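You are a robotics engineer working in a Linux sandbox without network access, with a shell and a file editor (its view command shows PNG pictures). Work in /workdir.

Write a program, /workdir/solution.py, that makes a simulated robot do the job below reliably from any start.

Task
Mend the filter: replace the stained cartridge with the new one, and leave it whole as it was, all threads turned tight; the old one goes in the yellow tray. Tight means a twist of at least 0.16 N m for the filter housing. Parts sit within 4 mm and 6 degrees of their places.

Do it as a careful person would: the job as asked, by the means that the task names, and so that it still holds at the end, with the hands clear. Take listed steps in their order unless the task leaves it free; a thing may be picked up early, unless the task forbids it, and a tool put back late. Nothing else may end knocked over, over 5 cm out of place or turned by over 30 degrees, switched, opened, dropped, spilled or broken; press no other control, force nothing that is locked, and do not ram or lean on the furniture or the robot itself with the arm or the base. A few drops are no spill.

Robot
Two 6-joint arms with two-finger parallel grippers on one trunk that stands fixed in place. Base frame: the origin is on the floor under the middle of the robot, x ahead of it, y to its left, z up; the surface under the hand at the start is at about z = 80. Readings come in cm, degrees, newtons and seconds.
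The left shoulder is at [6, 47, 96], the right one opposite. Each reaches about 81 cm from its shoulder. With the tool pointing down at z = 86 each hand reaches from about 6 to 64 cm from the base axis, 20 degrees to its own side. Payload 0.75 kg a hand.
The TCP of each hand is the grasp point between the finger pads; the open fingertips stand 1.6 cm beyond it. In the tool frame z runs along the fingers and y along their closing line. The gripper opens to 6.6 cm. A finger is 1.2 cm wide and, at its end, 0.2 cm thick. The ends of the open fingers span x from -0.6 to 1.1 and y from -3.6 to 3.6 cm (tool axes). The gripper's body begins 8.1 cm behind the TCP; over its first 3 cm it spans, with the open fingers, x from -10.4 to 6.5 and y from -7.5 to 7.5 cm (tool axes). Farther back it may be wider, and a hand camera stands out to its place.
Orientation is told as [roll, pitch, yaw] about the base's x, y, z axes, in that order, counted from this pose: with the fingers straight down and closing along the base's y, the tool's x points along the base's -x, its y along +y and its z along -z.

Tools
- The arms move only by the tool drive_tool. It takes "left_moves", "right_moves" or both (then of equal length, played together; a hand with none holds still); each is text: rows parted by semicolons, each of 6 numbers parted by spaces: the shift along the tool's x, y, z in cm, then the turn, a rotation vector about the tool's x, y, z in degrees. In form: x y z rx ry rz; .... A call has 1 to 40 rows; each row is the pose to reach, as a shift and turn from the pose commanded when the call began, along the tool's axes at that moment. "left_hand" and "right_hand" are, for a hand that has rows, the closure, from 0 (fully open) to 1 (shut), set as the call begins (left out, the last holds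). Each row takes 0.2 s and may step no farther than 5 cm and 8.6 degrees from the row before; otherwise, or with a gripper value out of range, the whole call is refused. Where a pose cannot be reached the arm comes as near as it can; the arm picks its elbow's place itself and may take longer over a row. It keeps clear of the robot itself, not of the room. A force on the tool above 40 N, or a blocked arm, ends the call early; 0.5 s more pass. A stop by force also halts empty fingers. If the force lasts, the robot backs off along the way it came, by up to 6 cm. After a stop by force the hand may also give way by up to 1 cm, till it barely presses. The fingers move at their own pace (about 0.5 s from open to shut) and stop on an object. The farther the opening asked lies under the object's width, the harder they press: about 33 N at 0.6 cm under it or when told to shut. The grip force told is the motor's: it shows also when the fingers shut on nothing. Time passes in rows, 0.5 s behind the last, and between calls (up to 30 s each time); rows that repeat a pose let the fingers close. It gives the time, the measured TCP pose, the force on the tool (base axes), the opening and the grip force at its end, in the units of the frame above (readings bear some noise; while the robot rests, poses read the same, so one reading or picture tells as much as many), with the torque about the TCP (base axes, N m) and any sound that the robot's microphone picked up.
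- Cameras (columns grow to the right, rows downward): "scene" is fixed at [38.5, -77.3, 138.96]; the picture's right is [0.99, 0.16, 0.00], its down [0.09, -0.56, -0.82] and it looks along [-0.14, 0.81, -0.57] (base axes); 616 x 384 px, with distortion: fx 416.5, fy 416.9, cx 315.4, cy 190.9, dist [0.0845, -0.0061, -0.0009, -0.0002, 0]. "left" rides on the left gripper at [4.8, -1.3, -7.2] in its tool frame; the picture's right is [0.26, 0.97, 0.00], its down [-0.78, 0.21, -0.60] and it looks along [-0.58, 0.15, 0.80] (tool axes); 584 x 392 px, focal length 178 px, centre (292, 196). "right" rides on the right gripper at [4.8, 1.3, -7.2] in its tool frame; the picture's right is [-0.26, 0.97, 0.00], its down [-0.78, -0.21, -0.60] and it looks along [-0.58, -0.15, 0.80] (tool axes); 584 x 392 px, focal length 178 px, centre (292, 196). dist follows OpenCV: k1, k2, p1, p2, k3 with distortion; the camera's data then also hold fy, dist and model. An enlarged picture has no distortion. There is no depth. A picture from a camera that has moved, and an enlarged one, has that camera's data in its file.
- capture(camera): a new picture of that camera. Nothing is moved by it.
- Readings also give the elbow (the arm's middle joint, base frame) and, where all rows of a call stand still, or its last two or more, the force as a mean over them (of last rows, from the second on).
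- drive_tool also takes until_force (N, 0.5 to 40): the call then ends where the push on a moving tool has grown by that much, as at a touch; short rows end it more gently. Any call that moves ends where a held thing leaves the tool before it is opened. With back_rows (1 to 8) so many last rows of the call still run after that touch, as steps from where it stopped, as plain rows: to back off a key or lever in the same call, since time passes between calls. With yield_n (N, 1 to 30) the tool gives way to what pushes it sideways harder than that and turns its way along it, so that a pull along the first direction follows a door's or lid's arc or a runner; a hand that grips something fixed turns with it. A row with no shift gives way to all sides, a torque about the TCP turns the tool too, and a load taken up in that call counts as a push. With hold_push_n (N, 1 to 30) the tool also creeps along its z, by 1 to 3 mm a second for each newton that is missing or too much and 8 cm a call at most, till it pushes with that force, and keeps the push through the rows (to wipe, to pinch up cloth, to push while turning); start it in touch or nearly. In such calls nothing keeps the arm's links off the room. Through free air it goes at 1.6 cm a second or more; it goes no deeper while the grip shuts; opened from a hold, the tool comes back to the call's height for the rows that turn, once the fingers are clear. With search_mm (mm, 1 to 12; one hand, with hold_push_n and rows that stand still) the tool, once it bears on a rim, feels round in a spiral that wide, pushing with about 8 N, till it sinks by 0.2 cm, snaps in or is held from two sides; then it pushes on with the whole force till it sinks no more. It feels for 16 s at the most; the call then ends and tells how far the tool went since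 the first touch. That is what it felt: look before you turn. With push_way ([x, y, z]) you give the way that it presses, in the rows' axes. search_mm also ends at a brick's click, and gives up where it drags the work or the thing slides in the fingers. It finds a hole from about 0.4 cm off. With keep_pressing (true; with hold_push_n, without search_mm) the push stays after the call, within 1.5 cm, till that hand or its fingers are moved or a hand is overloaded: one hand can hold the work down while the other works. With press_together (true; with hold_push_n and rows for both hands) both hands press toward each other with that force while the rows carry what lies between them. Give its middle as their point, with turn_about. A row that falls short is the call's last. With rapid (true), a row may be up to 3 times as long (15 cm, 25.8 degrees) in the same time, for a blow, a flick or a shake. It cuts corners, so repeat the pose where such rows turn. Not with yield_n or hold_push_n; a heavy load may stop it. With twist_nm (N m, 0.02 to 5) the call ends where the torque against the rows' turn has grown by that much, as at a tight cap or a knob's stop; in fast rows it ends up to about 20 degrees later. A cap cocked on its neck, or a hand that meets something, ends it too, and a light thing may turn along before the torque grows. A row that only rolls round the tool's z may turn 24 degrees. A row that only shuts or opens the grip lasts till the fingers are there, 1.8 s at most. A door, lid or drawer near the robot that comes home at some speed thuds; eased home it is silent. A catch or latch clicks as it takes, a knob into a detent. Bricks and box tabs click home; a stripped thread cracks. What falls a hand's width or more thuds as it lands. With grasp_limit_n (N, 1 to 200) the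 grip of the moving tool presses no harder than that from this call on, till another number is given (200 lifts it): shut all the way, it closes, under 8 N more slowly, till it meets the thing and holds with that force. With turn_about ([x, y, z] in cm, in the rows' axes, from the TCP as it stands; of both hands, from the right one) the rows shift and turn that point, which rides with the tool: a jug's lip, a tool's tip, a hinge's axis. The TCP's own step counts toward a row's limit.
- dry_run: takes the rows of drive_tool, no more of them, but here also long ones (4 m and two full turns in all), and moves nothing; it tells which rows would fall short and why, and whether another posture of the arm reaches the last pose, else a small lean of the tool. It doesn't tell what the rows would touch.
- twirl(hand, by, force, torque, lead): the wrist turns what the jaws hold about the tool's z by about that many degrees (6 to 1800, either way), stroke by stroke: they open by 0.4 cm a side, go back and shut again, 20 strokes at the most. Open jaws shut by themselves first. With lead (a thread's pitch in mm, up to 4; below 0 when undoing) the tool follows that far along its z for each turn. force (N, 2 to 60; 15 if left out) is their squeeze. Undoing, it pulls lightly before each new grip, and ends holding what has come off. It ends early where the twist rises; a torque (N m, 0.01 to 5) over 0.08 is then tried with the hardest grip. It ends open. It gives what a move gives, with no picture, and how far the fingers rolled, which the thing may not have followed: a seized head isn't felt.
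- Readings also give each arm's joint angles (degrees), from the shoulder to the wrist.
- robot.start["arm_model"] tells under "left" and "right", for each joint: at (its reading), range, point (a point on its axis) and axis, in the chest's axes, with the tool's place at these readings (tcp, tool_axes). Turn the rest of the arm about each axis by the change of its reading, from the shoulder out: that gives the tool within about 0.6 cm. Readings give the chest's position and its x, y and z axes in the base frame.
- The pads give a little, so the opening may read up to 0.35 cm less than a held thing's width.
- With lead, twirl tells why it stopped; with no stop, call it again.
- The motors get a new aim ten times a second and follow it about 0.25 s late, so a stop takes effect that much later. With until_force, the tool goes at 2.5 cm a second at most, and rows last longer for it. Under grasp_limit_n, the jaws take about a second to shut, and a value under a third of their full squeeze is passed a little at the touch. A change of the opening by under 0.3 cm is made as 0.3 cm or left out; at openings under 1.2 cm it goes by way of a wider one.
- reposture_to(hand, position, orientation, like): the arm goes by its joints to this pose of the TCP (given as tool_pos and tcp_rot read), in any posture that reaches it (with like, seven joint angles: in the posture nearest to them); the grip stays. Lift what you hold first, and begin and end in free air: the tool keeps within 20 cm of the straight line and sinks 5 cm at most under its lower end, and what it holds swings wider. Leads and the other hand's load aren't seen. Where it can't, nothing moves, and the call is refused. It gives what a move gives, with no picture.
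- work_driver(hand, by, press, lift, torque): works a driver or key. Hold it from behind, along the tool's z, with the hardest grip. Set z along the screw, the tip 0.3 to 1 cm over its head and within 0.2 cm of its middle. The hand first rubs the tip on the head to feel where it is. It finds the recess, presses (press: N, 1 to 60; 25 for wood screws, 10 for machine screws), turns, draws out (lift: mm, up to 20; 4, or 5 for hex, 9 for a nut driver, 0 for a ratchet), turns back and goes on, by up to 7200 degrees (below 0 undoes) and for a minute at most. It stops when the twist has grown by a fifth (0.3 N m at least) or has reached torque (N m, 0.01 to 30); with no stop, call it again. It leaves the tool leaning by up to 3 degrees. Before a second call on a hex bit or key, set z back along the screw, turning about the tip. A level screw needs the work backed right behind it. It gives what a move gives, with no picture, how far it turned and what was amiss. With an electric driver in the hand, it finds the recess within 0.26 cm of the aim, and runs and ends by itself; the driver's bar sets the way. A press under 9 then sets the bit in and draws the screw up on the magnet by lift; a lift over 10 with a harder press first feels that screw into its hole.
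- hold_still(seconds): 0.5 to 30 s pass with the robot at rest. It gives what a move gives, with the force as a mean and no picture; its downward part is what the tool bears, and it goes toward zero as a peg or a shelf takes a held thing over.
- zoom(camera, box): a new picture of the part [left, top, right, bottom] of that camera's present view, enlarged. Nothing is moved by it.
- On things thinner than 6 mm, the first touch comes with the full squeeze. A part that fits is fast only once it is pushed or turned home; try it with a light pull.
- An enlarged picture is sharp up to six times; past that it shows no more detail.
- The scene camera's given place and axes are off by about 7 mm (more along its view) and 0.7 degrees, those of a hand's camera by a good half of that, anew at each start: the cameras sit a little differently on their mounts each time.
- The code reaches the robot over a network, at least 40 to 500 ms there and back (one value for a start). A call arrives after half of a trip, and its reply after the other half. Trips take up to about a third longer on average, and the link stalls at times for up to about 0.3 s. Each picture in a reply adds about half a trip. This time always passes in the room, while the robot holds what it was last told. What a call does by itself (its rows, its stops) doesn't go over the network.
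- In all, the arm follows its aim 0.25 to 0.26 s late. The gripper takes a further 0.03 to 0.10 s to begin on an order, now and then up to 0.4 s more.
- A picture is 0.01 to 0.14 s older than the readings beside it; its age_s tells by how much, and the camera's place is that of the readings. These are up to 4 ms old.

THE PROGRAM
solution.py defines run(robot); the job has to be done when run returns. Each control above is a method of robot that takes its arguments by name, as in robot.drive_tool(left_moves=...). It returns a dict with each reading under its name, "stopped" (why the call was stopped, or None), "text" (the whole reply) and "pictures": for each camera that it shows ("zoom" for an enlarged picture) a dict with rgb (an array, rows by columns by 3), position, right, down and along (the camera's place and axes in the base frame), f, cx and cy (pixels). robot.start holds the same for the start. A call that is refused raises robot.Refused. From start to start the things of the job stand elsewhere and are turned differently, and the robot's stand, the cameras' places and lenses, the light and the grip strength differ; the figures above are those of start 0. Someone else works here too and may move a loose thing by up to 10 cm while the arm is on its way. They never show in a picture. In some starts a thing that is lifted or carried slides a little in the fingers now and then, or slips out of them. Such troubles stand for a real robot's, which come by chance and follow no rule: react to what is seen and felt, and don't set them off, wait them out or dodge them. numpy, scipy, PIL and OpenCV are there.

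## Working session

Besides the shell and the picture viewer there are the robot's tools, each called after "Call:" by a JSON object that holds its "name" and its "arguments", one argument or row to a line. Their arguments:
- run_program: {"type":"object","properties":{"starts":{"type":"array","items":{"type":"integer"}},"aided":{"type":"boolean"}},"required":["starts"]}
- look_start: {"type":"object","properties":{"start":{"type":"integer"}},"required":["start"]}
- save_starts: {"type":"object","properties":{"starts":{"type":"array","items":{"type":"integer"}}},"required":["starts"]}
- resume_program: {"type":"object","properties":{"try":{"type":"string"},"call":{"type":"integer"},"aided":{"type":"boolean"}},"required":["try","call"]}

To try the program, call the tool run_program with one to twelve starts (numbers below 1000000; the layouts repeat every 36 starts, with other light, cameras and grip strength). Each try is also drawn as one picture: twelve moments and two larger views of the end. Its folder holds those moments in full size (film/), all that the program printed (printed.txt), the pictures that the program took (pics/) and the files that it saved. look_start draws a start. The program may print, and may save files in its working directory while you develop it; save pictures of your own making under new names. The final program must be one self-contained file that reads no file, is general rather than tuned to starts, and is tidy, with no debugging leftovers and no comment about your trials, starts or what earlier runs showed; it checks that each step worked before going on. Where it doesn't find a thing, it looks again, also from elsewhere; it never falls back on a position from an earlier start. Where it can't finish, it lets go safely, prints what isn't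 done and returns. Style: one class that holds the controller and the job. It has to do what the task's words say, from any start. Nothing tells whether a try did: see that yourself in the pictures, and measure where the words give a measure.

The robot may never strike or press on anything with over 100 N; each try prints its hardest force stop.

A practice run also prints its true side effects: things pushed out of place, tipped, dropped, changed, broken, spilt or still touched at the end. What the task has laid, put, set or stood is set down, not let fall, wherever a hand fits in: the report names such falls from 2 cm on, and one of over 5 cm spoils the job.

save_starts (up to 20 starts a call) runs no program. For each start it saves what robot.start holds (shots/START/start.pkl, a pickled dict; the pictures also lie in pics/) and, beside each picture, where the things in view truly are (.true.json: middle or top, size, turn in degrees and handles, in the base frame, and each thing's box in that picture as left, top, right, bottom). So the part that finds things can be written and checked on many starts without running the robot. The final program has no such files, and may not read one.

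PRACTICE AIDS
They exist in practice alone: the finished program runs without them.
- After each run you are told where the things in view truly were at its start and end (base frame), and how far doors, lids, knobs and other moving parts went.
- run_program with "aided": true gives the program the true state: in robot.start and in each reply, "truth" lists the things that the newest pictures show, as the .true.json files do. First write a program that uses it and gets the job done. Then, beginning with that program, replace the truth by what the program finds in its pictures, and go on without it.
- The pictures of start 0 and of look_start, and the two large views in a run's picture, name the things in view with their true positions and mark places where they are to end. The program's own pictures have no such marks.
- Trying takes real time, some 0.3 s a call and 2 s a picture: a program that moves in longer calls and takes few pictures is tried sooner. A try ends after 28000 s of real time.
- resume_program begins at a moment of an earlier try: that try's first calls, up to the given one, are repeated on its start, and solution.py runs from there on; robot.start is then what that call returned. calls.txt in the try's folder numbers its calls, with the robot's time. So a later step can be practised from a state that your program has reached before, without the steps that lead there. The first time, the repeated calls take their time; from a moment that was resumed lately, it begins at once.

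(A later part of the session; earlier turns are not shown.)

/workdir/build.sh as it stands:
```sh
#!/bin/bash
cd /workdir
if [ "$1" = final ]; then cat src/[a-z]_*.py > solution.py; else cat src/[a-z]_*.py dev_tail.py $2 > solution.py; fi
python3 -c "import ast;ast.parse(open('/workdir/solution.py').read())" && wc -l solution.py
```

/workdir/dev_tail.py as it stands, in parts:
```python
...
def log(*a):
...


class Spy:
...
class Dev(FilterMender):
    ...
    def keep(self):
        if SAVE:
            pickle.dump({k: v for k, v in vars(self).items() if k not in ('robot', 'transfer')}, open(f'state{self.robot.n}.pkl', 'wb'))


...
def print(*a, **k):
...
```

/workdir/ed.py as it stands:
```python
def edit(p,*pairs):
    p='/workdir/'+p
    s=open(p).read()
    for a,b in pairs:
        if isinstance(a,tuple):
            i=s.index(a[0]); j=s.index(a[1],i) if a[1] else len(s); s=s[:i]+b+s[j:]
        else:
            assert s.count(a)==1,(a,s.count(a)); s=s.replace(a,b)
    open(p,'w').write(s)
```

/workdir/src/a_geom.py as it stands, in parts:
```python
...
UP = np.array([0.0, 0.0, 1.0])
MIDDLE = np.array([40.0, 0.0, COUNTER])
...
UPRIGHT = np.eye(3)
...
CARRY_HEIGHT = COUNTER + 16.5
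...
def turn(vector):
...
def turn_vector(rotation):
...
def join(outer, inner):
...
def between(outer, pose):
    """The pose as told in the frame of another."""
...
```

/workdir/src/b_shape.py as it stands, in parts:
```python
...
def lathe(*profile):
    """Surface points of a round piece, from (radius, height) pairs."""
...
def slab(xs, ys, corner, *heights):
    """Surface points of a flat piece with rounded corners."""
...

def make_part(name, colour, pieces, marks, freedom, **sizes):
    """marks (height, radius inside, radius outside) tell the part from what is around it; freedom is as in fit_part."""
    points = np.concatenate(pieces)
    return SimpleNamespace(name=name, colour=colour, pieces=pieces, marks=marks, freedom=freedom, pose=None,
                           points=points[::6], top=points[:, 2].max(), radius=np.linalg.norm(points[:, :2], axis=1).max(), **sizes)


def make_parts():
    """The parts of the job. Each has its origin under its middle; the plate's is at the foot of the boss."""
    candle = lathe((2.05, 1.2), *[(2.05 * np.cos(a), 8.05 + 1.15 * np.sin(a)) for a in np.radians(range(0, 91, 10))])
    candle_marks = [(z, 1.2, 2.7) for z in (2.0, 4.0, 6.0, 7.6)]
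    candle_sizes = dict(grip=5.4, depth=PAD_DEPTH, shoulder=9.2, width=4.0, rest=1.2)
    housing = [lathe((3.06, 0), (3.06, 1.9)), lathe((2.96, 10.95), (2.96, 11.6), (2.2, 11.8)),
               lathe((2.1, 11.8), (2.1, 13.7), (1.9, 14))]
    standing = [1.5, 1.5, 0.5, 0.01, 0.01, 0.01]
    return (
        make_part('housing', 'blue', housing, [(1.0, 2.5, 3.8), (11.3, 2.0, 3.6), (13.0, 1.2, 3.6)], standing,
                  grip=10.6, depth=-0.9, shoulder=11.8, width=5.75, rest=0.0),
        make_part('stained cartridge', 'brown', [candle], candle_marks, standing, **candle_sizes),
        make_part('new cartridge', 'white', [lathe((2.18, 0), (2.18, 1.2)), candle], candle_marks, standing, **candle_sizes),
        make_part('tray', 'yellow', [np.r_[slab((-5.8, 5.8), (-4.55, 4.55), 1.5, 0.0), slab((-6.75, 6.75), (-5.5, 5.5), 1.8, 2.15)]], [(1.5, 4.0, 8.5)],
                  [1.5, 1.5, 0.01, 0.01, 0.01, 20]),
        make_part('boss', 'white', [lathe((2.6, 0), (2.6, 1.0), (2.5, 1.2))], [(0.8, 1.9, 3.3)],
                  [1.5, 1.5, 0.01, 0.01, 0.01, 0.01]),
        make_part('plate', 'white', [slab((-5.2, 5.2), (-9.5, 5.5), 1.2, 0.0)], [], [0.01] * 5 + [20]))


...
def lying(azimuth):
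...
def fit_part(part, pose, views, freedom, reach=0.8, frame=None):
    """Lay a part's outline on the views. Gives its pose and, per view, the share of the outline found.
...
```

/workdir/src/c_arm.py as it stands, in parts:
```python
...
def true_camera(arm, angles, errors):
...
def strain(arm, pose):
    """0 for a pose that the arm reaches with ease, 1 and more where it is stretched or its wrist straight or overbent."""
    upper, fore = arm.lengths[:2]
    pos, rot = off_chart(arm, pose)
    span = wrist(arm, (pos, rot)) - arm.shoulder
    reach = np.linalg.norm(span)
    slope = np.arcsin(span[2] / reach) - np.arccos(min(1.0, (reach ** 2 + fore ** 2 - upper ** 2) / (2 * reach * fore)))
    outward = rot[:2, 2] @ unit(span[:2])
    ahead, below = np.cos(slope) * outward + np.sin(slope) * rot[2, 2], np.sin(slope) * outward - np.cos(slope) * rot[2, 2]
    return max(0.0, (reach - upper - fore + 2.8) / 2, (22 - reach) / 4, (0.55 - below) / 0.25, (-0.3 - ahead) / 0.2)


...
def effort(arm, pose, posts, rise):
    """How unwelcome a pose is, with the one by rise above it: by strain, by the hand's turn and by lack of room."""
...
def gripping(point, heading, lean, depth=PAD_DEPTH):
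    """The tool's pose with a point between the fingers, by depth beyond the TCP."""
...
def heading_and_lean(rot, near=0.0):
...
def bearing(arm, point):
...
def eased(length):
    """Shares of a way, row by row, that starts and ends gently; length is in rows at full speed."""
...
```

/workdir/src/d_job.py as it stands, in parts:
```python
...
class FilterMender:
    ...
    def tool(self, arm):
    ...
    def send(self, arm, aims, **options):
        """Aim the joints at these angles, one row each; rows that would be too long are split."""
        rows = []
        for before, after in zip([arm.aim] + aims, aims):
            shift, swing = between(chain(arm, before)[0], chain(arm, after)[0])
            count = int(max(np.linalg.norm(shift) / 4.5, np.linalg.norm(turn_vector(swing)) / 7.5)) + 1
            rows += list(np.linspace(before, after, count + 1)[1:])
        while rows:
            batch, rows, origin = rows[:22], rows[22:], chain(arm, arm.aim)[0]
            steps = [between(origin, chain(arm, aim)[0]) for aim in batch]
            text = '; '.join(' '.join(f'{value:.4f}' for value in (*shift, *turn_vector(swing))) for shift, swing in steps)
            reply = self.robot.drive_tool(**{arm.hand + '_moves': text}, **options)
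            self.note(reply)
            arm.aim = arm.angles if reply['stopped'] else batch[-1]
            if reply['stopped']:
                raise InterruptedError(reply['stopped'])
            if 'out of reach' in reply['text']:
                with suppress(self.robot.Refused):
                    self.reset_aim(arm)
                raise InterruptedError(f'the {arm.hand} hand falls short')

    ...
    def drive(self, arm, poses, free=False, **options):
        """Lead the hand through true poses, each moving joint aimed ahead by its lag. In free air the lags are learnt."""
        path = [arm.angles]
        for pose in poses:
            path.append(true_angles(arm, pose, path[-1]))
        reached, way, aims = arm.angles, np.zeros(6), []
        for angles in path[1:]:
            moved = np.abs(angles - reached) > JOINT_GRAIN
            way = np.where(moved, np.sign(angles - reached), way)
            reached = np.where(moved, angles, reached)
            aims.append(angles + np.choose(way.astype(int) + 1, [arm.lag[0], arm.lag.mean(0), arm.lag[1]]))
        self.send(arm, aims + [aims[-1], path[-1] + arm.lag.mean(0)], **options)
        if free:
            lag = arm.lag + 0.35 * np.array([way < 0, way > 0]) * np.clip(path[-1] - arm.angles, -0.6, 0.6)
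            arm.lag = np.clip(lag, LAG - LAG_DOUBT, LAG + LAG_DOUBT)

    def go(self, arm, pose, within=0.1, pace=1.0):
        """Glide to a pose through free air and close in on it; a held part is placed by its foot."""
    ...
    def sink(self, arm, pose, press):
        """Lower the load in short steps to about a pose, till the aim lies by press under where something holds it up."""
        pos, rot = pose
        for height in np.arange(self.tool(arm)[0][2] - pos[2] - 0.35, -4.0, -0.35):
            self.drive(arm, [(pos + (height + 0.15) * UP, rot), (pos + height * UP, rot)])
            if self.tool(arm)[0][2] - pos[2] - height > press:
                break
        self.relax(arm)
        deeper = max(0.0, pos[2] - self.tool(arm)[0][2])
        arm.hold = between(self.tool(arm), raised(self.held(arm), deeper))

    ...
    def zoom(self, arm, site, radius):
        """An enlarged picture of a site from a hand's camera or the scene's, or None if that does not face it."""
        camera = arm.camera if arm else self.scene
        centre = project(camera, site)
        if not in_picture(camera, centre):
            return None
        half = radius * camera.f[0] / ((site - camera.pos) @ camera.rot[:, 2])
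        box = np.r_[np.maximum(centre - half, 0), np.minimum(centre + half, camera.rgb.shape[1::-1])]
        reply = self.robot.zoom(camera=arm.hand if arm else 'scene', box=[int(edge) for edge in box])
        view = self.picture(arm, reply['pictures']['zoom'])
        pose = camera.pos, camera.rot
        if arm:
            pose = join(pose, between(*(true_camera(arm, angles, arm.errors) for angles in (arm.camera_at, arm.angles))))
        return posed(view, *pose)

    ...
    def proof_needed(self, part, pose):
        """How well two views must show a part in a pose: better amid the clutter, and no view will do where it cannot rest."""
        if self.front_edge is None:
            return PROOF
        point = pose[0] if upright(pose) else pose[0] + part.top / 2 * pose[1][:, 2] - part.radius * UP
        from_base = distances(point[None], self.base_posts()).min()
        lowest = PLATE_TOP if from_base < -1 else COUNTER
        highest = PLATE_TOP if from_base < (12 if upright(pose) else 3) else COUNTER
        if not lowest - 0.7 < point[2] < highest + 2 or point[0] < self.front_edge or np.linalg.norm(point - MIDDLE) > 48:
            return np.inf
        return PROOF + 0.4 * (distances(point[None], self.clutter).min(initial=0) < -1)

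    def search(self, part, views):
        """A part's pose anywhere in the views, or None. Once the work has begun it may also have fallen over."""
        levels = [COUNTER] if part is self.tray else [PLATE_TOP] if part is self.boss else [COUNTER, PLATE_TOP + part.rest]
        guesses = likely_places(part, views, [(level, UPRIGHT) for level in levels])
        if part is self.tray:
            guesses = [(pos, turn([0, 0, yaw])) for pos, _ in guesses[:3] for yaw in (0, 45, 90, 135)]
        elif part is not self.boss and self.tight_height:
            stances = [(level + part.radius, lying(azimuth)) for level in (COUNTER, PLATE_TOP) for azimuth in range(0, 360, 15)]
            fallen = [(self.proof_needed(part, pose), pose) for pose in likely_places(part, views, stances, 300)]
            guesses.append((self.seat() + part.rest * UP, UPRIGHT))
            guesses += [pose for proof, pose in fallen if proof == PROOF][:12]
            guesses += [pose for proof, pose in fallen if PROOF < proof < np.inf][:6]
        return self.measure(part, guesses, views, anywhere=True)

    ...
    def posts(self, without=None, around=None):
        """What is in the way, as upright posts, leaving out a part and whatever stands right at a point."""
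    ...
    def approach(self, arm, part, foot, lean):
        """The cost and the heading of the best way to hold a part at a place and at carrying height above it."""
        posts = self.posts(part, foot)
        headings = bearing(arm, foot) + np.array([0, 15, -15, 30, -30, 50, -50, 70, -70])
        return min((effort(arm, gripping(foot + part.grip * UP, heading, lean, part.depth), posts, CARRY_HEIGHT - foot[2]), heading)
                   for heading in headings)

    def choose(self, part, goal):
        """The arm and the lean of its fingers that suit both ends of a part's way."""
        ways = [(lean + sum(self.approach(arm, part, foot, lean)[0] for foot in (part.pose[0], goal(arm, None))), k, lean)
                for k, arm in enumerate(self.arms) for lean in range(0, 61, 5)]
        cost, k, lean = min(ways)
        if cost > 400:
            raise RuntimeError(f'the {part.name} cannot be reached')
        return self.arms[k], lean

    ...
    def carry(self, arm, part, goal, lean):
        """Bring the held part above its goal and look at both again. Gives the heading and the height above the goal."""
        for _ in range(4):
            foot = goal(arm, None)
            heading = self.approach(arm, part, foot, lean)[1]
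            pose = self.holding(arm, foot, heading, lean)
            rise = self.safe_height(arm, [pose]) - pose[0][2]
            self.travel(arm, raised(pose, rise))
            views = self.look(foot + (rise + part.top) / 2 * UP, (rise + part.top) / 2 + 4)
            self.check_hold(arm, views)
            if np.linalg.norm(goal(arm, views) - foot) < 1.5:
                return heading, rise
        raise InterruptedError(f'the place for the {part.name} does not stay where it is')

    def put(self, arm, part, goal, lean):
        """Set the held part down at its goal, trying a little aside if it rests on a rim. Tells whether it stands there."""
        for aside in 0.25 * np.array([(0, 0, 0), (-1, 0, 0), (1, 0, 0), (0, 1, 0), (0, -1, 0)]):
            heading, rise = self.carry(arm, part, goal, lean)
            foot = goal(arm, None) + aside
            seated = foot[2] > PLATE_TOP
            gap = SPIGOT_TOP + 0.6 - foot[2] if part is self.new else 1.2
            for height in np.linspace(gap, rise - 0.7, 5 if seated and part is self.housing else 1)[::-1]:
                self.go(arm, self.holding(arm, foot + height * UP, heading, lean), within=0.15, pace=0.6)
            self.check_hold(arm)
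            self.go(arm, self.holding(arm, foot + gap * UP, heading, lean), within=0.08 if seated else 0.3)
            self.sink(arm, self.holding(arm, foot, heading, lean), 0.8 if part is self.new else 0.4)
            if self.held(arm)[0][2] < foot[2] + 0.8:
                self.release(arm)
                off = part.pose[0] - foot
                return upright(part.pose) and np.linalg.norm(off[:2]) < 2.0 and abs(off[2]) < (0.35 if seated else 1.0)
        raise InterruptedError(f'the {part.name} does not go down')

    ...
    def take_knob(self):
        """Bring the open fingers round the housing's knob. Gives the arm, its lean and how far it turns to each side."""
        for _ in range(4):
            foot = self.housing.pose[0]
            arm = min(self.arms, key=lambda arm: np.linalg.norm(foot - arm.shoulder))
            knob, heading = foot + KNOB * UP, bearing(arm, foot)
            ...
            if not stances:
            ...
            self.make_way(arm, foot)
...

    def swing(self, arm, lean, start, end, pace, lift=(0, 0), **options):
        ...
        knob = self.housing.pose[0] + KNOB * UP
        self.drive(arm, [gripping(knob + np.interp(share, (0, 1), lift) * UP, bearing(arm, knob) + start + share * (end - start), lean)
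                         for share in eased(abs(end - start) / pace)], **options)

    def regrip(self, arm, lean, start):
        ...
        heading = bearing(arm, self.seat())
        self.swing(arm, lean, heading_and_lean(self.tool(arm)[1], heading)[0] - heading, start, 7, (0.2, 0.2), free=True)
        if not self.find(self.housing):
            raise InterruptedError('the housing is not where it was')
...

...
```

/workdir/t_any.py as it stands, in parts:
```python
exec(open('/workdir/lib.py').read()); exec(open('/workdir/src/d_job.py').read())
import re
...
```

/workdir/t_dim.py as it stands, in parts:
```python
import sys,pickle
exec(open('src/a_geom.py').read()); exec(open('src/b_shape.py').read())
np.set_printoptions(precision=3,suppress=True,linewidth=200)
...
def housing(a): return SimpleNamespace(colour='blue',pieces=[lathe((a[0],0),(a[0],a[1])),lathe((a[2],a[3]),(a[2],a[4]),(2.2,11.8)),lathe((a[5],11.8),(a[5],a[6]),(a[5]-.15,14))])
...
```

```bash
cd /workdir; cat > /tmp/e.py <<'E'
import sys; sys.path.insert(0,'/workdir')
from ed import edit
edit('src/b_shape.py',
(("def make_part(name","def make_parts"),'''def make_part(name, colour, pieces, marks, freedom, **sizes):
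    """marks (height, radius inside, radius outside) tell a part from what is around it; freedom is as in fit_part."""
    points = np.concatenate(pieces)
    return SimpleNamespace(name=name, colour=colour, pieces=pieces, marks=marks, freedom=freedom, pose=None,
                           points=points[::6], top=points[:, 2].max(),
                           radius=np.linalg.norm(points[:, :2], axis=1).max(), **sizes)


'''),
("""    standing = [1.5, 1.5, 0.5, 0.01, 0.01, 0.01]
""","""    end_cap = lathe((2.18, 0), (2.18, 1.2))
    tray = np.r_[slab((-5.8, 5.8), (-4.55, 4.55), 1.5, 0.0), slab((-6.75, 6.75), (-5.5, 5.5), 1.8, 2.15)]
    standing = [1.5, 1.5, 0.5, 0.01, 0.01, 0.01]
"""),
("[lathe((2.18, 0), (2.18, 1.2)), candle], candle_marks","[end_cap, candle], candle_marks"),
("""[np.r_[slab((-5.8, 5.8), (-4.55, 4.55), 1.5, 0.0), slab((-6.75, 6.75), (-5.5, 5.5), 1.8, 2.15)]], [(1.5, 4.0, 8.5)],
                  [1.5""","[tray], [(1.5, 4.0, 8.5)], [1.5"),
)
edit('src/c_arm.py',
('"""0 for a pose that the arm reaches with ease, 1 and more where it is stretched or its wrist straight or overbent."""',
 '"""0 for a pose that the arm reaches with ease, 1 and more if it is stretched or its wrist straight or overbent."""'),
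("""    ahead, below = np.cos(slope) * outward + np.sin(slope) * rot[2, 2], np.sin(slope) * outward - np.cos(slope) * rot[2, 2]
""","""    ahead = np.cos(slope) * outward + np.sin(slope) * rot[2, 2]
    below = np.sin(slope) * outward - np.cos(slope) * rot[2, 2]
"""))
edit('src/d_job.py',
("""            text = '; '.join(' '.join(f'{value:.4f}' for value in (*shift, *turn_vector(swing))) for shift, swing in steps)
""","""            text = '; '.join(' '.join(f'{value:.4f}' for value in (*shift, *turn_vector(swing)))
                             for shift, swing in steps)
"""),
('"""Lead the hand through true poses, each moving joint aimed ahead by its lag. In free air the lags are learnt."""',
 '"""Lead the hand through true poses, each moving joint aimed ahead by its lag; in free air, learn the lags."""'),
('"""Lower the load in short steps to about a pose, till the aim lies by press under where something holds it up."""',
 '"""Lower the load in short steps to about a pose, till the aim lies by press under where it is held up."""'),
("""            pose = join(pose, between(*(true_camera(arm, angles, arm.errors) for angles in (arm.camera_at, arm.angles))))
""","""            then, now = (true_camera(arm, angles, arm.errors) for angles in (arm.camera_at, arm.angles))
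            pose = join(pose, between(then, now))
"""),
('"""How well two views must show a part in a pose: better amid the clutter, and no view will do where it cannot rest."""',
 '"""How well two views must show a part in a pose: better amid clutter; none will do where it cannot rest."""'),
("""        if not lowest - 0.7 < point[2] < highest + 2 or point[0] < self.front_edge or np.linalg.norm(point - MIDDLE) > 48:
""","""        on_counter = point[0] >= self.front_edge and np.linalg.norm(point - MIDDLE) <= 48
        if not (on_counter and lowest - 0.7 < point[2] < highest + 2):
"""),
("""        levels = [COUNTER] if part is self.tray else [PLATE_TOP] if part is self.boss else [COUNTER, PLATE_TOP + part.rest]
""","""        levels = ([COUNTER] if part is self.tray else [PLATE_TOP] if part is self.boss
                  else [COUNTER, PLATE_TOP + part.rest])
"""),
("""            stances = [(level + part.radius, lying(azimuth)) for level in (COUNTER, PLATE_TOP) for azimuth in range(0, 360, 15)]
""","""            stances = [(level + part.radius, lying(azimuth))
                       for level in (COUNTER, PLATE_TOP) for azimuth in range(0, 360, 15)]
"""),
("""        posts = self.posts(part, foot)
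        headings""","""        posts, point, rise = self.posts(part, foot), foot + part.grip * UP, CARRY_HEIGHT - foot[2]
        headings"""),
("""        return min((effort(arm, gripping(foot + part.grip * UP, heading, lean, part.depth), posts, CARRY_HEIGHT - foot[2]), heading)
                   for heading in headings)
""","""        return min((effort(arm, gripping(point, heading, lean, part.depth), posts, rise), heading)
                   for heading in headings)
"""),
("""        ways = [(lean + sum(self.approach(arm, part, foot, lean)[0] for foot in (part.pose[0], goal(arm, None))), k, lean)
                for k, arm in enumerate(self.arms) for lean in range(0, 61, 5)]
        cost, k, lean = min(ways)
""","""        ends = [(part.pose[0], goal(arm, None)) for arm in self.arms]
        cost, k, lean = min((lean + sum(self.approach(arm, part, foot, lean)[0] for foot in ends[k]), k, lean)
                            for k, arm in enumerate(self.arms) for lean in range(0, 61, 5))
"""),
('"""Bring the held part above its goal and look at both again. Gives the heading and the height above the goal."""',
 '"""Bring the held part above its goal and look at both again. Gives the heading and the height left to go."""'),
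('"""Set the held part down at its goal, trying a little aside if it rests on a rim. Tells whether it stands there."""',
 '"""Set the held part down at its goal, trying a little aside if it meets a rim. Tells if it stands there."""'),
('"""Bring the open fingers round the housing\'s knob. Gives the arm, its lean and how far it turns to each side."""',
 '"""Bring the open fingers round the housing\'s knob. Gives the arm, its lean and its sweep to each side."""'),
("""        self.drive(arm, [gripping(knob + np.interp(share, (0, 1), lift) * UP, bearing(arm, knob) + start + share * (end - start), lean)
                         for share in eased(abs(end - start) / pace)], **options)
""","""        shares = eased(abs(end - start) / pace)
        ups, angles = (np.interp(shares, (0, 1), ends) for ends in (lift, (start, end)))
        poses = [gripping(knob + up * UP, bearing(arm, knob) + angle, lean) for up, angle in zip(ups, angles)]
        self.drive(arm, poses, **options)
"""),
("""        self.swing(arm, lean, heading_and_lean(self.tool(arm)[1], heading)[0] - heading, start, 7, (0.2, 0.2), free=True)
""","""        now = heading_and_lean(self.tool(arm)[1], heading)[0] - heading
        self.swing(arm, lean, now, start, 7, (0.2, 0.2), free=True)
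"""),
)
E
python3 /tmp/e.py; awk 'length>120{print FILENAME":"FNR": "$0}' src/*.py
cat > x_moved.py <<'E'


def run(robot):
    """dev: pretend that things were moved, by falsifying where they are believed to be"""
    job = Dev(Spy(robot))
    rng = np.random.default_rng(int(abs(robot.start['left_tool_pos'][0]) * 100))
    def shift(lo=5, hi=10):
        a = rng.random() * 6.283
        return rng.uniform(lo, hi) * np.array([np.cos(a), np.sin(a), 0])
    real = job.transfer
    def transfer(part, goal):
        if part is job.old:
            d = shift(); job.tray.pose = job.tray.pose[0] + d, turn([0, 0, rng.uniform(-25, 25)]) @ job.tray.pose[1]; log('== fake tray', d)
        if part is job.new or goal == job.housing_seat:
            d = shift(); part.pose = part.pose[0] + d, part.pose[1]; log('== fake', part.name, d)
        return real(part, goal)
    job.transfer = transfer
    carry, done = job.carry, set()
    def carry2(arm, part, goal, lean):
        if goal in (job.cartridge_seat, job.housing_seat) and part.name not in done:
            done.add(part.name); d = shift(3, 8); log('== fake base', d)
            job.plate.pose = job.plate.pose[0] + d, job.plate.pose[1]
            if goal == job.housing_seat: job.new.pose = job.new.pose[0] + d, job.new.pose[1]
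        return carry(arm, part, goal, lean)
    job.carry = carry2
    knob, first = job.take_knob, []
    def knob2():
        if not first:
            first.append(1); d = shift(3, 9); log('== fake all', d)
            job.plate.pose = job.plate.pose[0] + d, job.plate.pose[1]; job.housing.pose = job.housing.pose[0] + d, UPRIGHT
        return knob()
    job.take_knob = knob2
    try:
        job.run()
    except Exception:
        log(traceback.format_exc()); print(traceback.format_exc()[-600:])
    log('cpu', time.process_time(), 'calls', job.robot.n, 'clock', job.robot.last['clock'])
E
./build.sh dev x_moved.py
```

```text
1606 solution.py
```

Call:
{"name": "run_program", "arguments": {
  "starts": [1,6,10,13,19,23],
  "aided": true
}}

```text
start 1: the program ran to its end; ended at 72 s after 33 calls; force stops 0; side effects: none; picture: runs/034_start1/film.png
truly, at the start (base frame, cm): cartridge middle [34.3, 11.6, 84.6], turned -59.0 degrees; filter housing middle [36.5, -5.0, 90.0], turned -90.0 degrees; stained cartridge middle [36.5, -5.0, 88.8], turned -90.0 degrees; scrap top [35.0, -27.5, 80.4], turned -88.0 degrees; yellow tray middle [35.0, -27.5, 81.1], turned -88.0 degrees; mug middle [54.0, -36.0, 84.7], turned -120.0 degrees; water filter base middle [36.5, -8.8, 87.0], turned -90.0 degrees; rice cooker heat dial middle [59.3, -18.8, 85.2], turned to 210.0 degrees (shut 210.0, open 0.0); dial middle [55.0, 4.0, 84.8], turned to 0.0 degrees (shut 0.0, open 355.0); rice cooker lid middle [72.3, -20.2, 101.5], turned -96.0 degrees; ginger root middle [53.5, 12.0, 81.1], turned -10.0 degrees; kitchen timer middle [55.0, 4.0, 81.7], turned -100.0 degrees; small rice bowl middle [43.2, 34.0, 82.8], turned -100.0 degrees; small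 sauce bowl middle [54.5, -7.0, 82.5], turned -120.0 degrees; striped tea towel middle [36.1, -54.7, 80.1], its own corners [[24.8, -41.2, 80.1], [24.4, -67.0, 80.1], [46.6, -67.7, 80.3], [47.1, -42.0, 80.1]], 100% lying open; kettle lid middle [70.4, -51.6, 101.5], turned to -0.0 degrees (shut 0.0, open 82.0)
truly, at the end (base frame, cm): cartridge middle [34.3, 11.6, 84.6], turned -59.0 degrees; filter housing middle [36.5, -5.0, 90.0], turned -90.0 degrees; stained cartridge middle [36.5, -5.0, 88.8], turned -90.0 degrees; scrap top [35.0, -27.5, 80.4], turned -88.0 degrees; yellow tray middle [35.0, -27.5, 81.1], turned -88.0 degrees; water filter base middle [36.5, -8.8, 87.0], turned -90.0 degrees; small rice bowl middle [43.2, 34.0, 82.8], turned -100.0 degrees; dial middle [55.0, 4.0, 84.8], turned to 0.0 degrees (shut 0.0, open 355.0); ginger root middle [53.5, 12.0, 81.1], turned -10.0 degrees; kitchen timer middle [55.0, 4.0, 81.7], turned -100.0 degrees; mug middle [54.0, -36.0, 84.7], turned -120.0 degrees; small sauce bowl middle [54.5, -7.0, 82.5], turned -120.0 degrees; rice cooker heat dial middle [59.3, -18.8, 85.2], turned to 210.0 degrees (shut 210.0, open 0.0); induction plate heat dial middle [56.4, 29.0, 83.7], turned to 210.0 degrees (shut 210.0, open 0.0); pepper mill's head middle [65.0, 0.0, 94.7], turned to 0.0 degrees (shut 0.0, open 360.0); pepper mill middle [65.0, 0.0, 86.1], turned -90.0 degrees
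truly, parts that move: rice cooker heat dial turns from 210 (shut) to 0 (open) degrees: 210 at the start, 210 to 210 on the way, 210 at the end; dial turns from 0 (shut) to 355 (open) degrees: 0 at the start, 0 to 0 on the way, 0 at the end; kettle lid turns from 0 (shut) to 82 (open) degrees: -0 at the start, -0 to -0 on the way, -0 at the end; induction plate heat dial turns from 210 (shut) to 0 (open) degrees: 210 at the start, 210 to 210 on the way, 210 at the end; pepper mill's head turns from 0 (shut) to 360 (open) degrees: 0 at the start, 0 to 0 on the way, 0 at the end
Stopped: Can't get local object 'run.<locals>.carry2'. Not done: unscrew the housing and set it aside; put the stained cartridge in the tray; fit the new cartridge; put the housing back; screw the housing tight.

start 6: the program ran to its end; ended at 78 s after 33 calls; force stops 0; side effects: none; picture: runs/034_start6/film.png
truly, at the start (base frame, cm): cartridge middle [34.6, 16.0, 84.6], turned -60.0 degrees; filter housing middle [36.5, 0.0, 90.0], turned -90.0 degrees; stained cartridge middle [36.5, 0.0, 88.8], turned -90.0 degrees; scrap top [35.0, -22.5, 80.4], turned -88.0 degrees; water filter base middle [36.5, -3.8, 87.0], turned -90.0 degrees; yellow tray middle [35.0, -22.5, 81.1], turned -88.0 degrees; dial middle [55.0, 9.0, 84.8], turned to 0.0 degrees (shut 0.0, open 355.0); kitchen timer middle [55.0, 9.0, 81.7], turned -100.0 degrees; mug middle [54.0, -31.0, 84.7], turned -120.0 degrees; ginger root middle [53.5, 17.0, 81.1], turned -10.0 degrees; rice cooker heat dial middle [59.3, -13.8, 85.2], turned to 210.0 degrees (shut 210.0, open 0.0); small sauce bowl middle [54.5, -2.0, 82.5], turned -120.0 degrees; pepper mill's head middle [65.0, 5.0,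 94.7], turned to 0.0 degrees (shut 0.0, open 360.0); small rice bowl middle [43.2, 39.0, 82.8], turned -100.0 degrees; rice cooker lid middle [72.3, -15.2, 101.5], turned -96.0 degrees; pepper mill middle [65.0, 5.0, 86.1], turned -90.0 degrees
truly, at the end (base frame, cm): cartridge middle [34.6, 16.0, 84.6], turned -60.0 degrees; filter housing middle [36.5, 0.0, 90.0], turned -90.0 degrees; stained cartridge middle [36.5, 0.0, 88.8], turned -90.0 degrees; scrap top [35.0, -22.5, 80.4], turned -88.0 degrees; yellow tray middle [35.0, -22.5, 81.1], turned -88.0 degrees; water filter base middle [36.5, -3.8, 87.0], turned -90.0 degrees; small rice bowl middle [43.2, 39.0, 82.8], turned -100.0 degrees; dial middle [55.0, 9.0, 84.8], turned to 0.0 degrees (shut 0.0, open 355.0); ginger root middle [53.5, 17.0, 81.1], turned -10.0 degrees; mug middle [54.0, -31.0, 84.7], turned -120.0 degrees; kitchen timer middle [55.0, 9.0, 81.7], turned -100.0 degrees; striped tea towel middle [36.1, -49.7, 80.1], its own corners [[24.8, -36.2, 80.1], [24.4, -62.0, 80.1], [46.6, -62.7, 80.3], [47.1, -37.0, 80.1]], 100% lying open; small sauce bowl middle [54.5, -2.0, 82.5], turned -120.0 degrees; rice cooker heat dial middle [59.3, -13.8, 85.2], turned to 210.0 degrees (shut 210.0, open 0.0); induction plate heat dial middle [56.4, 34.0, 83.7], turned to 210.0 degrees (shut 210.0, open 0.0); pepper mill's head middle [65.0, 5.0, 94.7], turned to 0.0 degrees (shut 0.0, open 360.0)
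truly, parts that move: dial turns from 0 (shut) to 355 (open) degrees: 0 at the start, 0 to 0 on the way, 0 at the end; rice cooker heat dial turns from 210 (shut) to 0 (open) degrees: 210 at the start, 210 to 210 on the way, 210 at the end; pepper mill's head turns from 0 (shut) to 360 (open) degrees: 0 at the start, 0 to 0 on the way, 0 at the end; induction plate heat dial turns from 210 (shut) to 0 (open) degrees: 210 at the start, 210 to 210 on the way, 210 at the end
Stopped: Can't get local object 'run.<locals>.carry2'. Not done: unscrew the housing and set it aside; put the stained cartridge in the tray; fit the new cartridge; put the housing back; screw the housing tight.

start 10: the program ran to its end; ended at 89 s after 33 calls; force stops 0; side effects: none; picture: runs/034_start10/film.png
truly, at the start (base frame, cm): cartridge middle [48.5, 11.3, 84.6], turned 83.0 degrees; filter housing middle [46.5, -5.0, 90.0], turned -90.0 degrees; stained cartridge middle [46.5, -5.0, 88.8], turned -90.0 degrees; scrap top [45.0, -27.5, 80.4], turned -88.0 degrees; yellow tray middle [45.0, -27.5, 81.1], turned -88.0 degrees; water filter base middle [46.5, -8.8, 87.0], turned -90.0 degrees; mug middle [64.0, -36.0, 84.7], turned -120.0 degrees; rice cooker heat dial middle [69.3, -18.8, 85.2], turned to 210.0 degrees (shut 210.0, open 0.0); small sauce bowl middle [64.5, -7.0, 82.5], turned -120.0 degrees; striped tea towel middle [46.1, -54.7, 80.1], its own corners [[34.8, -41.3, 80.1], [34.4, -67.0, 80.1], [56.6, -67.7, 80.3], [57.1, -42.0, 80.1]], 100% lying open; small rice bowl middle [53.2, 34.0, 82.8], turned -100.0 degrees; dial middle [65.0, 4.0, 84.8], turned to 0.0 degrees (shut 0.0, open 355.0)
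truly, at the end (base frame, cm): cartridge middle [48.5, 11.3, 84.6], turned 83.0 degrees; filter housing middle [46.5, -5.0, 90.0], turned -90.0 degrees; stained cartridge middle [46.5, -5.0, 88.8], turned -90.0 degrees; scrap top [45.0, -27.5, 80.4], turned -88.0 degrees; water filter base middle [46.5, -8.8, 87.0], turned -90.0 degrees; yellow tray middle [45.0, -27.5, 81.1], turned -88.0 degrees; dial middle [65.0, 4.0, 84.8], turned to 0.0 degrees (shut 0.0, open 355.0); kitchen timer middle [65.0, 4.0, 81.7], turned -100.0 degrees; ginger root middle [63.5, 12.0, 81.1], turned -10.0 degrees; small sauce bowl middle [64.5, -7.0, 82.5], turned -120.0 degrees; striped tea towel middle [46.1, -54.7, 80.1], its own corners [[34.8, -41.3, 80.1], [34.4, -67.0, 80.1], [56.6, -67.7, 80.3], [57.1, -42.0, 80.1]], 100% lying open; small rice bowl middle [53.2, 34.0, 82.8], turned -100.0 degrees; mug middle [64.0, -36.0, 84.7], turned -120.0 degrees; pepper mill's head middle [75.0, 0.0, 94.7], turned to 0.0 degrees (shut 0.0, open 360.0)
truly, parts that move: rice cooker heat dial turns from 210 (shut) to 0 (open) degrees: 210 at the start, 210 to 210 on the way, 210 at the end; dial turns from 0 (shut) to 355 (open) degrees: 0 at the start, 0 to 0 on the way, 0 at the end; induction plate heat dial turns from 210 (shut) to 0 (open) degrees: 210 at the start, 210 to 210 on the way, 210 at the end; pepper mill's head turns from 0 (shut) to 360 (open) degrees: 0 at the start, 0 to 0 on the way, 0 at the end
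Stopped: Can't get local object 'run.<locals>.carry2'. Not done: unscrew the housing and set it aside; put the stained cartridge in the tray; fit the new cartridge; put the housing back; screw the housing tight.

start 13: the program ran to its end; ended at 76 s after 33 calls; force stops 0; side effects: none; picture: runs/034_start13/film.png
truly, at the start (base frame, cm): cartridge middle [36.9, 15.3, 84.6], turned -19.0 degrees; filter housing middle [41.5, -5.0, 90.0], turned -90.0 degrees; stained cartridge middle [41.5, -5.0, 88.8], turned -90.0 degrees; scrap top [40.0, -27.5, 80.4], turned -88.0 degrees; yellow tray middle [40.0, -27.5, 81.1], turned -88.0 degrees; water filter base middle [41.5, -8.8, 87.0], turned -90.0 degrees; mug middle [59.0, -36.0, 84.7], turned -120.0 degrees; rice cooker heat dial middle [64.3, -18.8, 85.2], turned to 210.0 degrees (shut 210.0, open 0.0); dial middle [60.0, 4.0, 84.8], turned to 0.0 degrees (shut 0.0, open 355.0); small sauce bowl middle [59.5, -7.0, 82.5], turned -120.0 degrees; kitchen timer middle [60.0, 4.0, 81.7], turned -100.0 degrees; ginger root middle [58.5, 12.0, 81.1], turned -10.0 degrees; striped tea towel middle [41.1, -54.7, 80.1], its own corners [[29.8, -41.2, 80.1], [29.4, -67.0, 80.1], [51.6, -67.7, 80.3], [52.1, -41.9, 80.1]], 100% lying open; small rice bowl middle [48.2, 34.0, 82.8], turned -100.0 degrees; pepper mill's head middle [70.0, 0.0, 94.7], turned to 0.0 degrees (shut 0.0, open 360.0); rice cooker lid middle [77.3, -20.1, 101.5], turned -96.0 degrees
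truly, at the end (base frame, cm): cartridge middle [36.9, 15.3, 84.6], turned -19.0 degrees; filter housing middle [41.5, -5.0, 90.0], turned -90.0 degrees; stained cartridge middle [41.5, -5.0, 88.8], turned -90.0 degrees; scrap top [40.0, -27.5, 80.4], turned -88.0 degrees; yellow tray middle [40.0, -27.5, 81.1], turned -88.0 degrees; water filter base middle [41.5, -8.8, 87.0], turned -90.0 degrees; dial middle [60.0, 4.0, 84.8], turned to 0.0 degrees (shut 0.0, open 355.0); ginger root middle [58.5, 12.0, 81.1], turned -10.0 degrees; kitchen timer middle [60.0, 4.0, 81.7], turned -100.0 degrees; small sauce bowl middle [59.5, -7.0, 82.5], turned -120.0 degrees; mug middle [59.0, -36.0, 84.7], turned -120.0 degrees; small rice bowl middle [48.2, 34.0, 82.8], turned -100.0 degrees; striped tea towel middle [41.1, -54.7, 80.1], its own corners [[29.8, -41.2, 80.1], [29.4, -67.0, 80.1], [51.6, -67.7, 80.3], [52.1, -41.9, 80.1]], 100% lying open; pepper mill's head middle [70.0, 0.0, 94.7], turned to 0.0 degrees (shut 0.0, open 360.0); rice cooker heat dial middle [64.3, -18.8, 85.2], turned to 210.0 degrees (shut 210.0, open 0.0); induction plate heat dial middle [61.4, 29.0, 83.7], turned to 210.0 degrees (shut 210.0, open 0.0)
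truly, parts that move: rice cooker heat dial turns from 210 (shut) to 0 (open) degrees: 210 at the start, 210 to 210 on the way, 210 at the end; dial turns from 0 (shut) to 355 (open) degrees: 0 at the start, 0 to 0 on the way, 0 at the end; pepper mill's head turns from 0 (shut) to 360 (open) degrees: 0 at the start, 0 to 0 on the way, 0 at the end; induction plate heat dial turns from 210 (shut) to 0 (open) degrees: 210 at the start, 210 to 210 on the way, 210 at the end
Stopped: Can't get local object 'run.<locals>.carry2'. Not done: unscrew the housing and set it aside; put the stained cartridge in the tray; fit the new cartridge; put the housing back; screw the housing tight.

start 19: the program ran to its end; ended at 75 s after 33 calls; force stops 0; side effects: none; picture: runs/034_start19/film.png
truly, at the start (base frame, cm): cartridge middle [42.3, 11.8, 84.6], turned -52.0 degrees; filter housing middle [36.5, 0.0, 90.0], turned -90.0 degrees; stained cartridge middle [36.5, 0.0, 88.8], turned -90.0 degrees; scrap top [35.0, -22.5, 80.4], turned -88.0 degrees; yellow tray middle [35.0, -22.5, 81.1], turned -88.0 degrees; water filter base middle [36.5, -3.8, 87.0], turned -90.0 degrees; dial middle [55.0, 9.0, 84.8], turned to 0.0 degrees (shut 0.0, open 355.0); kitchen timer middle [55.0, 9.0, 81.7], turned -100.0 degrees; ginger root middle [53.5, 17.0, 81.1], turned -10.0 degrees; rice cooker heat dial middle [59.3, -13.8, 85.2], turned to 210.0 degrees (shut 210.0, open 0.0); small sauce bowl middle [54.5, -2.0, 82.5], turned -120.0 degrees; pepper mill's head middle [65.0, 5.0, 94.7], turned to 0.0 degrees (shut 0.0, open 360.0); mug middle [54.0, -31.0, 84.7], turned -120.0 degrees; small rice bowl middle [43.2, 39.0, 82.8], turned -100.0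 degrees; pepper mill middle [65.0, 5.0, 86.1], turned -90.0 degrees; induction plate heat dial middle [56.4, 34.0, 83.7], turned to 210.0 degrees (shut 210.0, open 0.0)
truly, at the end (base frame, cm): cartridge middle [42.3, 11.8, 84.6], turned -52.0 degrees; filter housing middle [36.5, 0.0, 90.0], turned -90.0 degrees; stained cartridge middle [36.5, 0.0, 88.8], turned -90.0 degrees; scrap top [35.0, -22.5, 80.4], turned -88.0 degrees; yellow tray middle [35.0, -22.5, 81.1], turned -88.0 degrees; water filter base middle [36.5, -3.8, 87.0], turned -90.0 degrees; small rice bowl middle [43.2, 39.0, 82.8], turned -100.0 degrees; dial middle [55.0, 9.0, 84.8], turned to 0.0 degrees (shut 0.0, open 355.0); ginger root middle [53.5, 17.0, 81.1], turned -10.0 degrees; kitchen timer middle [55.0, 9.0, 81.7], turned -100.0 degrees; mug middle [54.0, -31.0, 84.7], turned -120.0 degrees; striped tea towel middle [36.1, -49.7, 80.1], its own corners [[24.8, -36.2, 80.1], [24.4, -62.0, 80.1], [46.6, -62.7, 80.3], [47.1, -36.9, 80.1]], 100% lying open; small sauce bowl middle [54.5, -2.0, 82.5], turned -120.0 degrees; rice cooker heat dial middle [59.3, -13.8, 85.2], turned to 210.0 degrees (shut 210.0, open 0.0); induction plate heat dial middle [56.4, 34.0, 83.7], turned to 210.0 degrees (shut 210.0, open 0.0); pepper mill's head middle [65.0, 5.0, 94.7], turned to 0.0 degrees (shut 0.0, open 360.0)
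truly, parts that move: dial turns from 0 (shut) to 355 (open) degrees: 0 at the start, 0 to 0 on the way, 0 at the end; rice cooker heat dial turns from 210 (shut) to 0 (open) degrees: 210 at the start, 210 to 210 on the way, 210 at the end; pepper mill's head turns from 0 (shut) to 360 (open) degrees: 0 at the start, 0 to 0 on the way, 0 at the end; induction plate heat dial turns from 210 (shut) to 0 (open) degrees: 210 at the start, 210 to 210 on the way, 210 at the end
Stopped: Can't get local object 'run.<locals>.carry2'. Not done: unscrew the housing and set it aside; put the stained cartridge in the tray; fit the new cartridge; put the housing back; screw the housing tight.

start 23: the program ran to its end; ended at 71 s after 33 calls; force stops 0; side effects: none; picture: runs/034_start23/film.png
truly, at the start (base frame, cm): cartridge middle [42.4, 30.3, 84.6], turned -21.0 degrees; filter housing middle [41.5, 5.0, 90.0], turned -90.0 degrees; stained cartridge middle [41.5, 5.0, 88.8], turned -90.0 degrees; scrap top [40.0, -17.5, 80.4], turned -88.0 degrees; yellow tray middle [40.0, -17.5, 81.1], turned -88.0 degrees; water filter base middle [41.5, 1.2, 87.0], turned -90.0 degrees; mug middle [59.0, -26.0, 84.7], turned -120.0 degrees; rice cooker heat dial middle [64.3, -8.8, 85.2], turned to 210.0 degrees (shut 210.0, open 0.0); small sauce bowl middle [59.5, 3.0, 82.5], turned -120.0 degrees; dial middle [60.0, 14.0, 84.8], turned to 0.0 degrees (shut 0.0, open 355.0); striped tea towel middle [41.1, -44.7, 80.1], its own corners [[29.8, -31.2, 80.1], [29.4, -57.0, 80.1], [51.6, -57.7, 80.3], [52.1, -31.9, 80.1]], 100% lying open; ginger root middle [58.5, 22.0, 81.1], turned -10.0 degrees; small rice bowl middle [48.2, 44.0, 82.8],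 turned -100.0 degrees; kitchen timer middle [60.0, 14.0, 81.7], turned -100.0 degrees; pepper mill's head middle [70.0, 10.0, 94.7], turned to 0.0 degrees (shut 0.0, open 360.0); rice cooker lid middle [77.3, -10.1, 101.5], turned -96.0 degrees
truly, at the end (base frame, cm): cartridge middle [42.4, 30.3, 84.6], turned -21.0 degrees; filter housing middle [41.5, 5.0, 90.0], turned -90.0 degrees; stained cartridge middle [41.5, 5.0, 88.8], turned -90.0 degrees; scrap top [40.0, -17.5, 80.4], turned -88.0 degrees; yellow tray middle [40.0, -17.5, 81.1], turned -88.0 degrees; water filter base middle [41.5, 1.2, 87.0], turned -90.0 degrees; dial middle [60.0, 14.0, 84.8], turned to 0.0 degrees (shut 0.0, open 355.0); ginger root middle [58.5, 22.0, 81.1], turned -10.0 degrees; mug middle [59.0, -26.0, 84.7], turned -120.0 degrees; kitchen timer middle [60.0, 14.0, 81.7], turned -100.0 degrees; small rice bowl middle [48.2, 44.0, 82.8], turned -100.0 degrees; rice cooker heat dial middle [64.3, -8.8, 85.2], turned to 210.0 degrees (shut 210.0, open 0.0); small sauce bowl middle [59.5, 3.0, 82.5], turned -120.0 degrees; induction plate heat dial middle [61.4, 39.0, 83.7], turned to 210.0 degrees (shut 210.0, open 0.0); pepper mill's head middle [70.0, 10.0, 94.7], turned to 0.0 degrees (shut 0.0, open 360.0); striped tea towel middle [41.1, -44.7, 80.1], its own corners [[29.8, -31.2, 80.1], [29.4, -57.0, 80.1], [51.6, -57.7, 80.3], [52.1, -31.9, 80.1]], 100% lying open
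truly, parts that move: rice cooker heat dial turns from 210 (shut) to 0 (open) degrees: 210 at the start, 210 to 210 on the way, 210 at the end; dial turns from 0 (shut) to 355 (open) degrees: 0 at the start, 0 to 0 on the way, 0 at the end; pepper mill's head turns from 0 (shut) to 360 (open) degrees: 0 at the start, 0 to 0 on the way, 0 at the end; induction plate heat dial turns from 210 (shut) to 0 (open) degrees: 210 at the start, 210 to 210 on the way, 210 at the end; kettle switch turns from 0 (shut) to 14 (open) degrees: 0 at the start, 0 to 0 on the way, 0 at the end; kettle lid turns from 0 (shut) to 82 (open) degrees: -0 at the start, -0 to -0 on the way, -0 at the end
Stopped: Can't get local object 'run.<locals>.carry2'. Not done: unscrew the housing and set it aside; put the stained cartridge in the tray; fit the new cartridge; put the housing back; screw the housing tight.
```

```bash
cd /workdir; sed -i "s/if k not in ('robot', 'transfer')/if k not in ('robot', 'transfer', 'carry', 'take_knob')/" dev_tail.py; ./build.sh dev x_moved.py
```

```text
1606 solution.py
```

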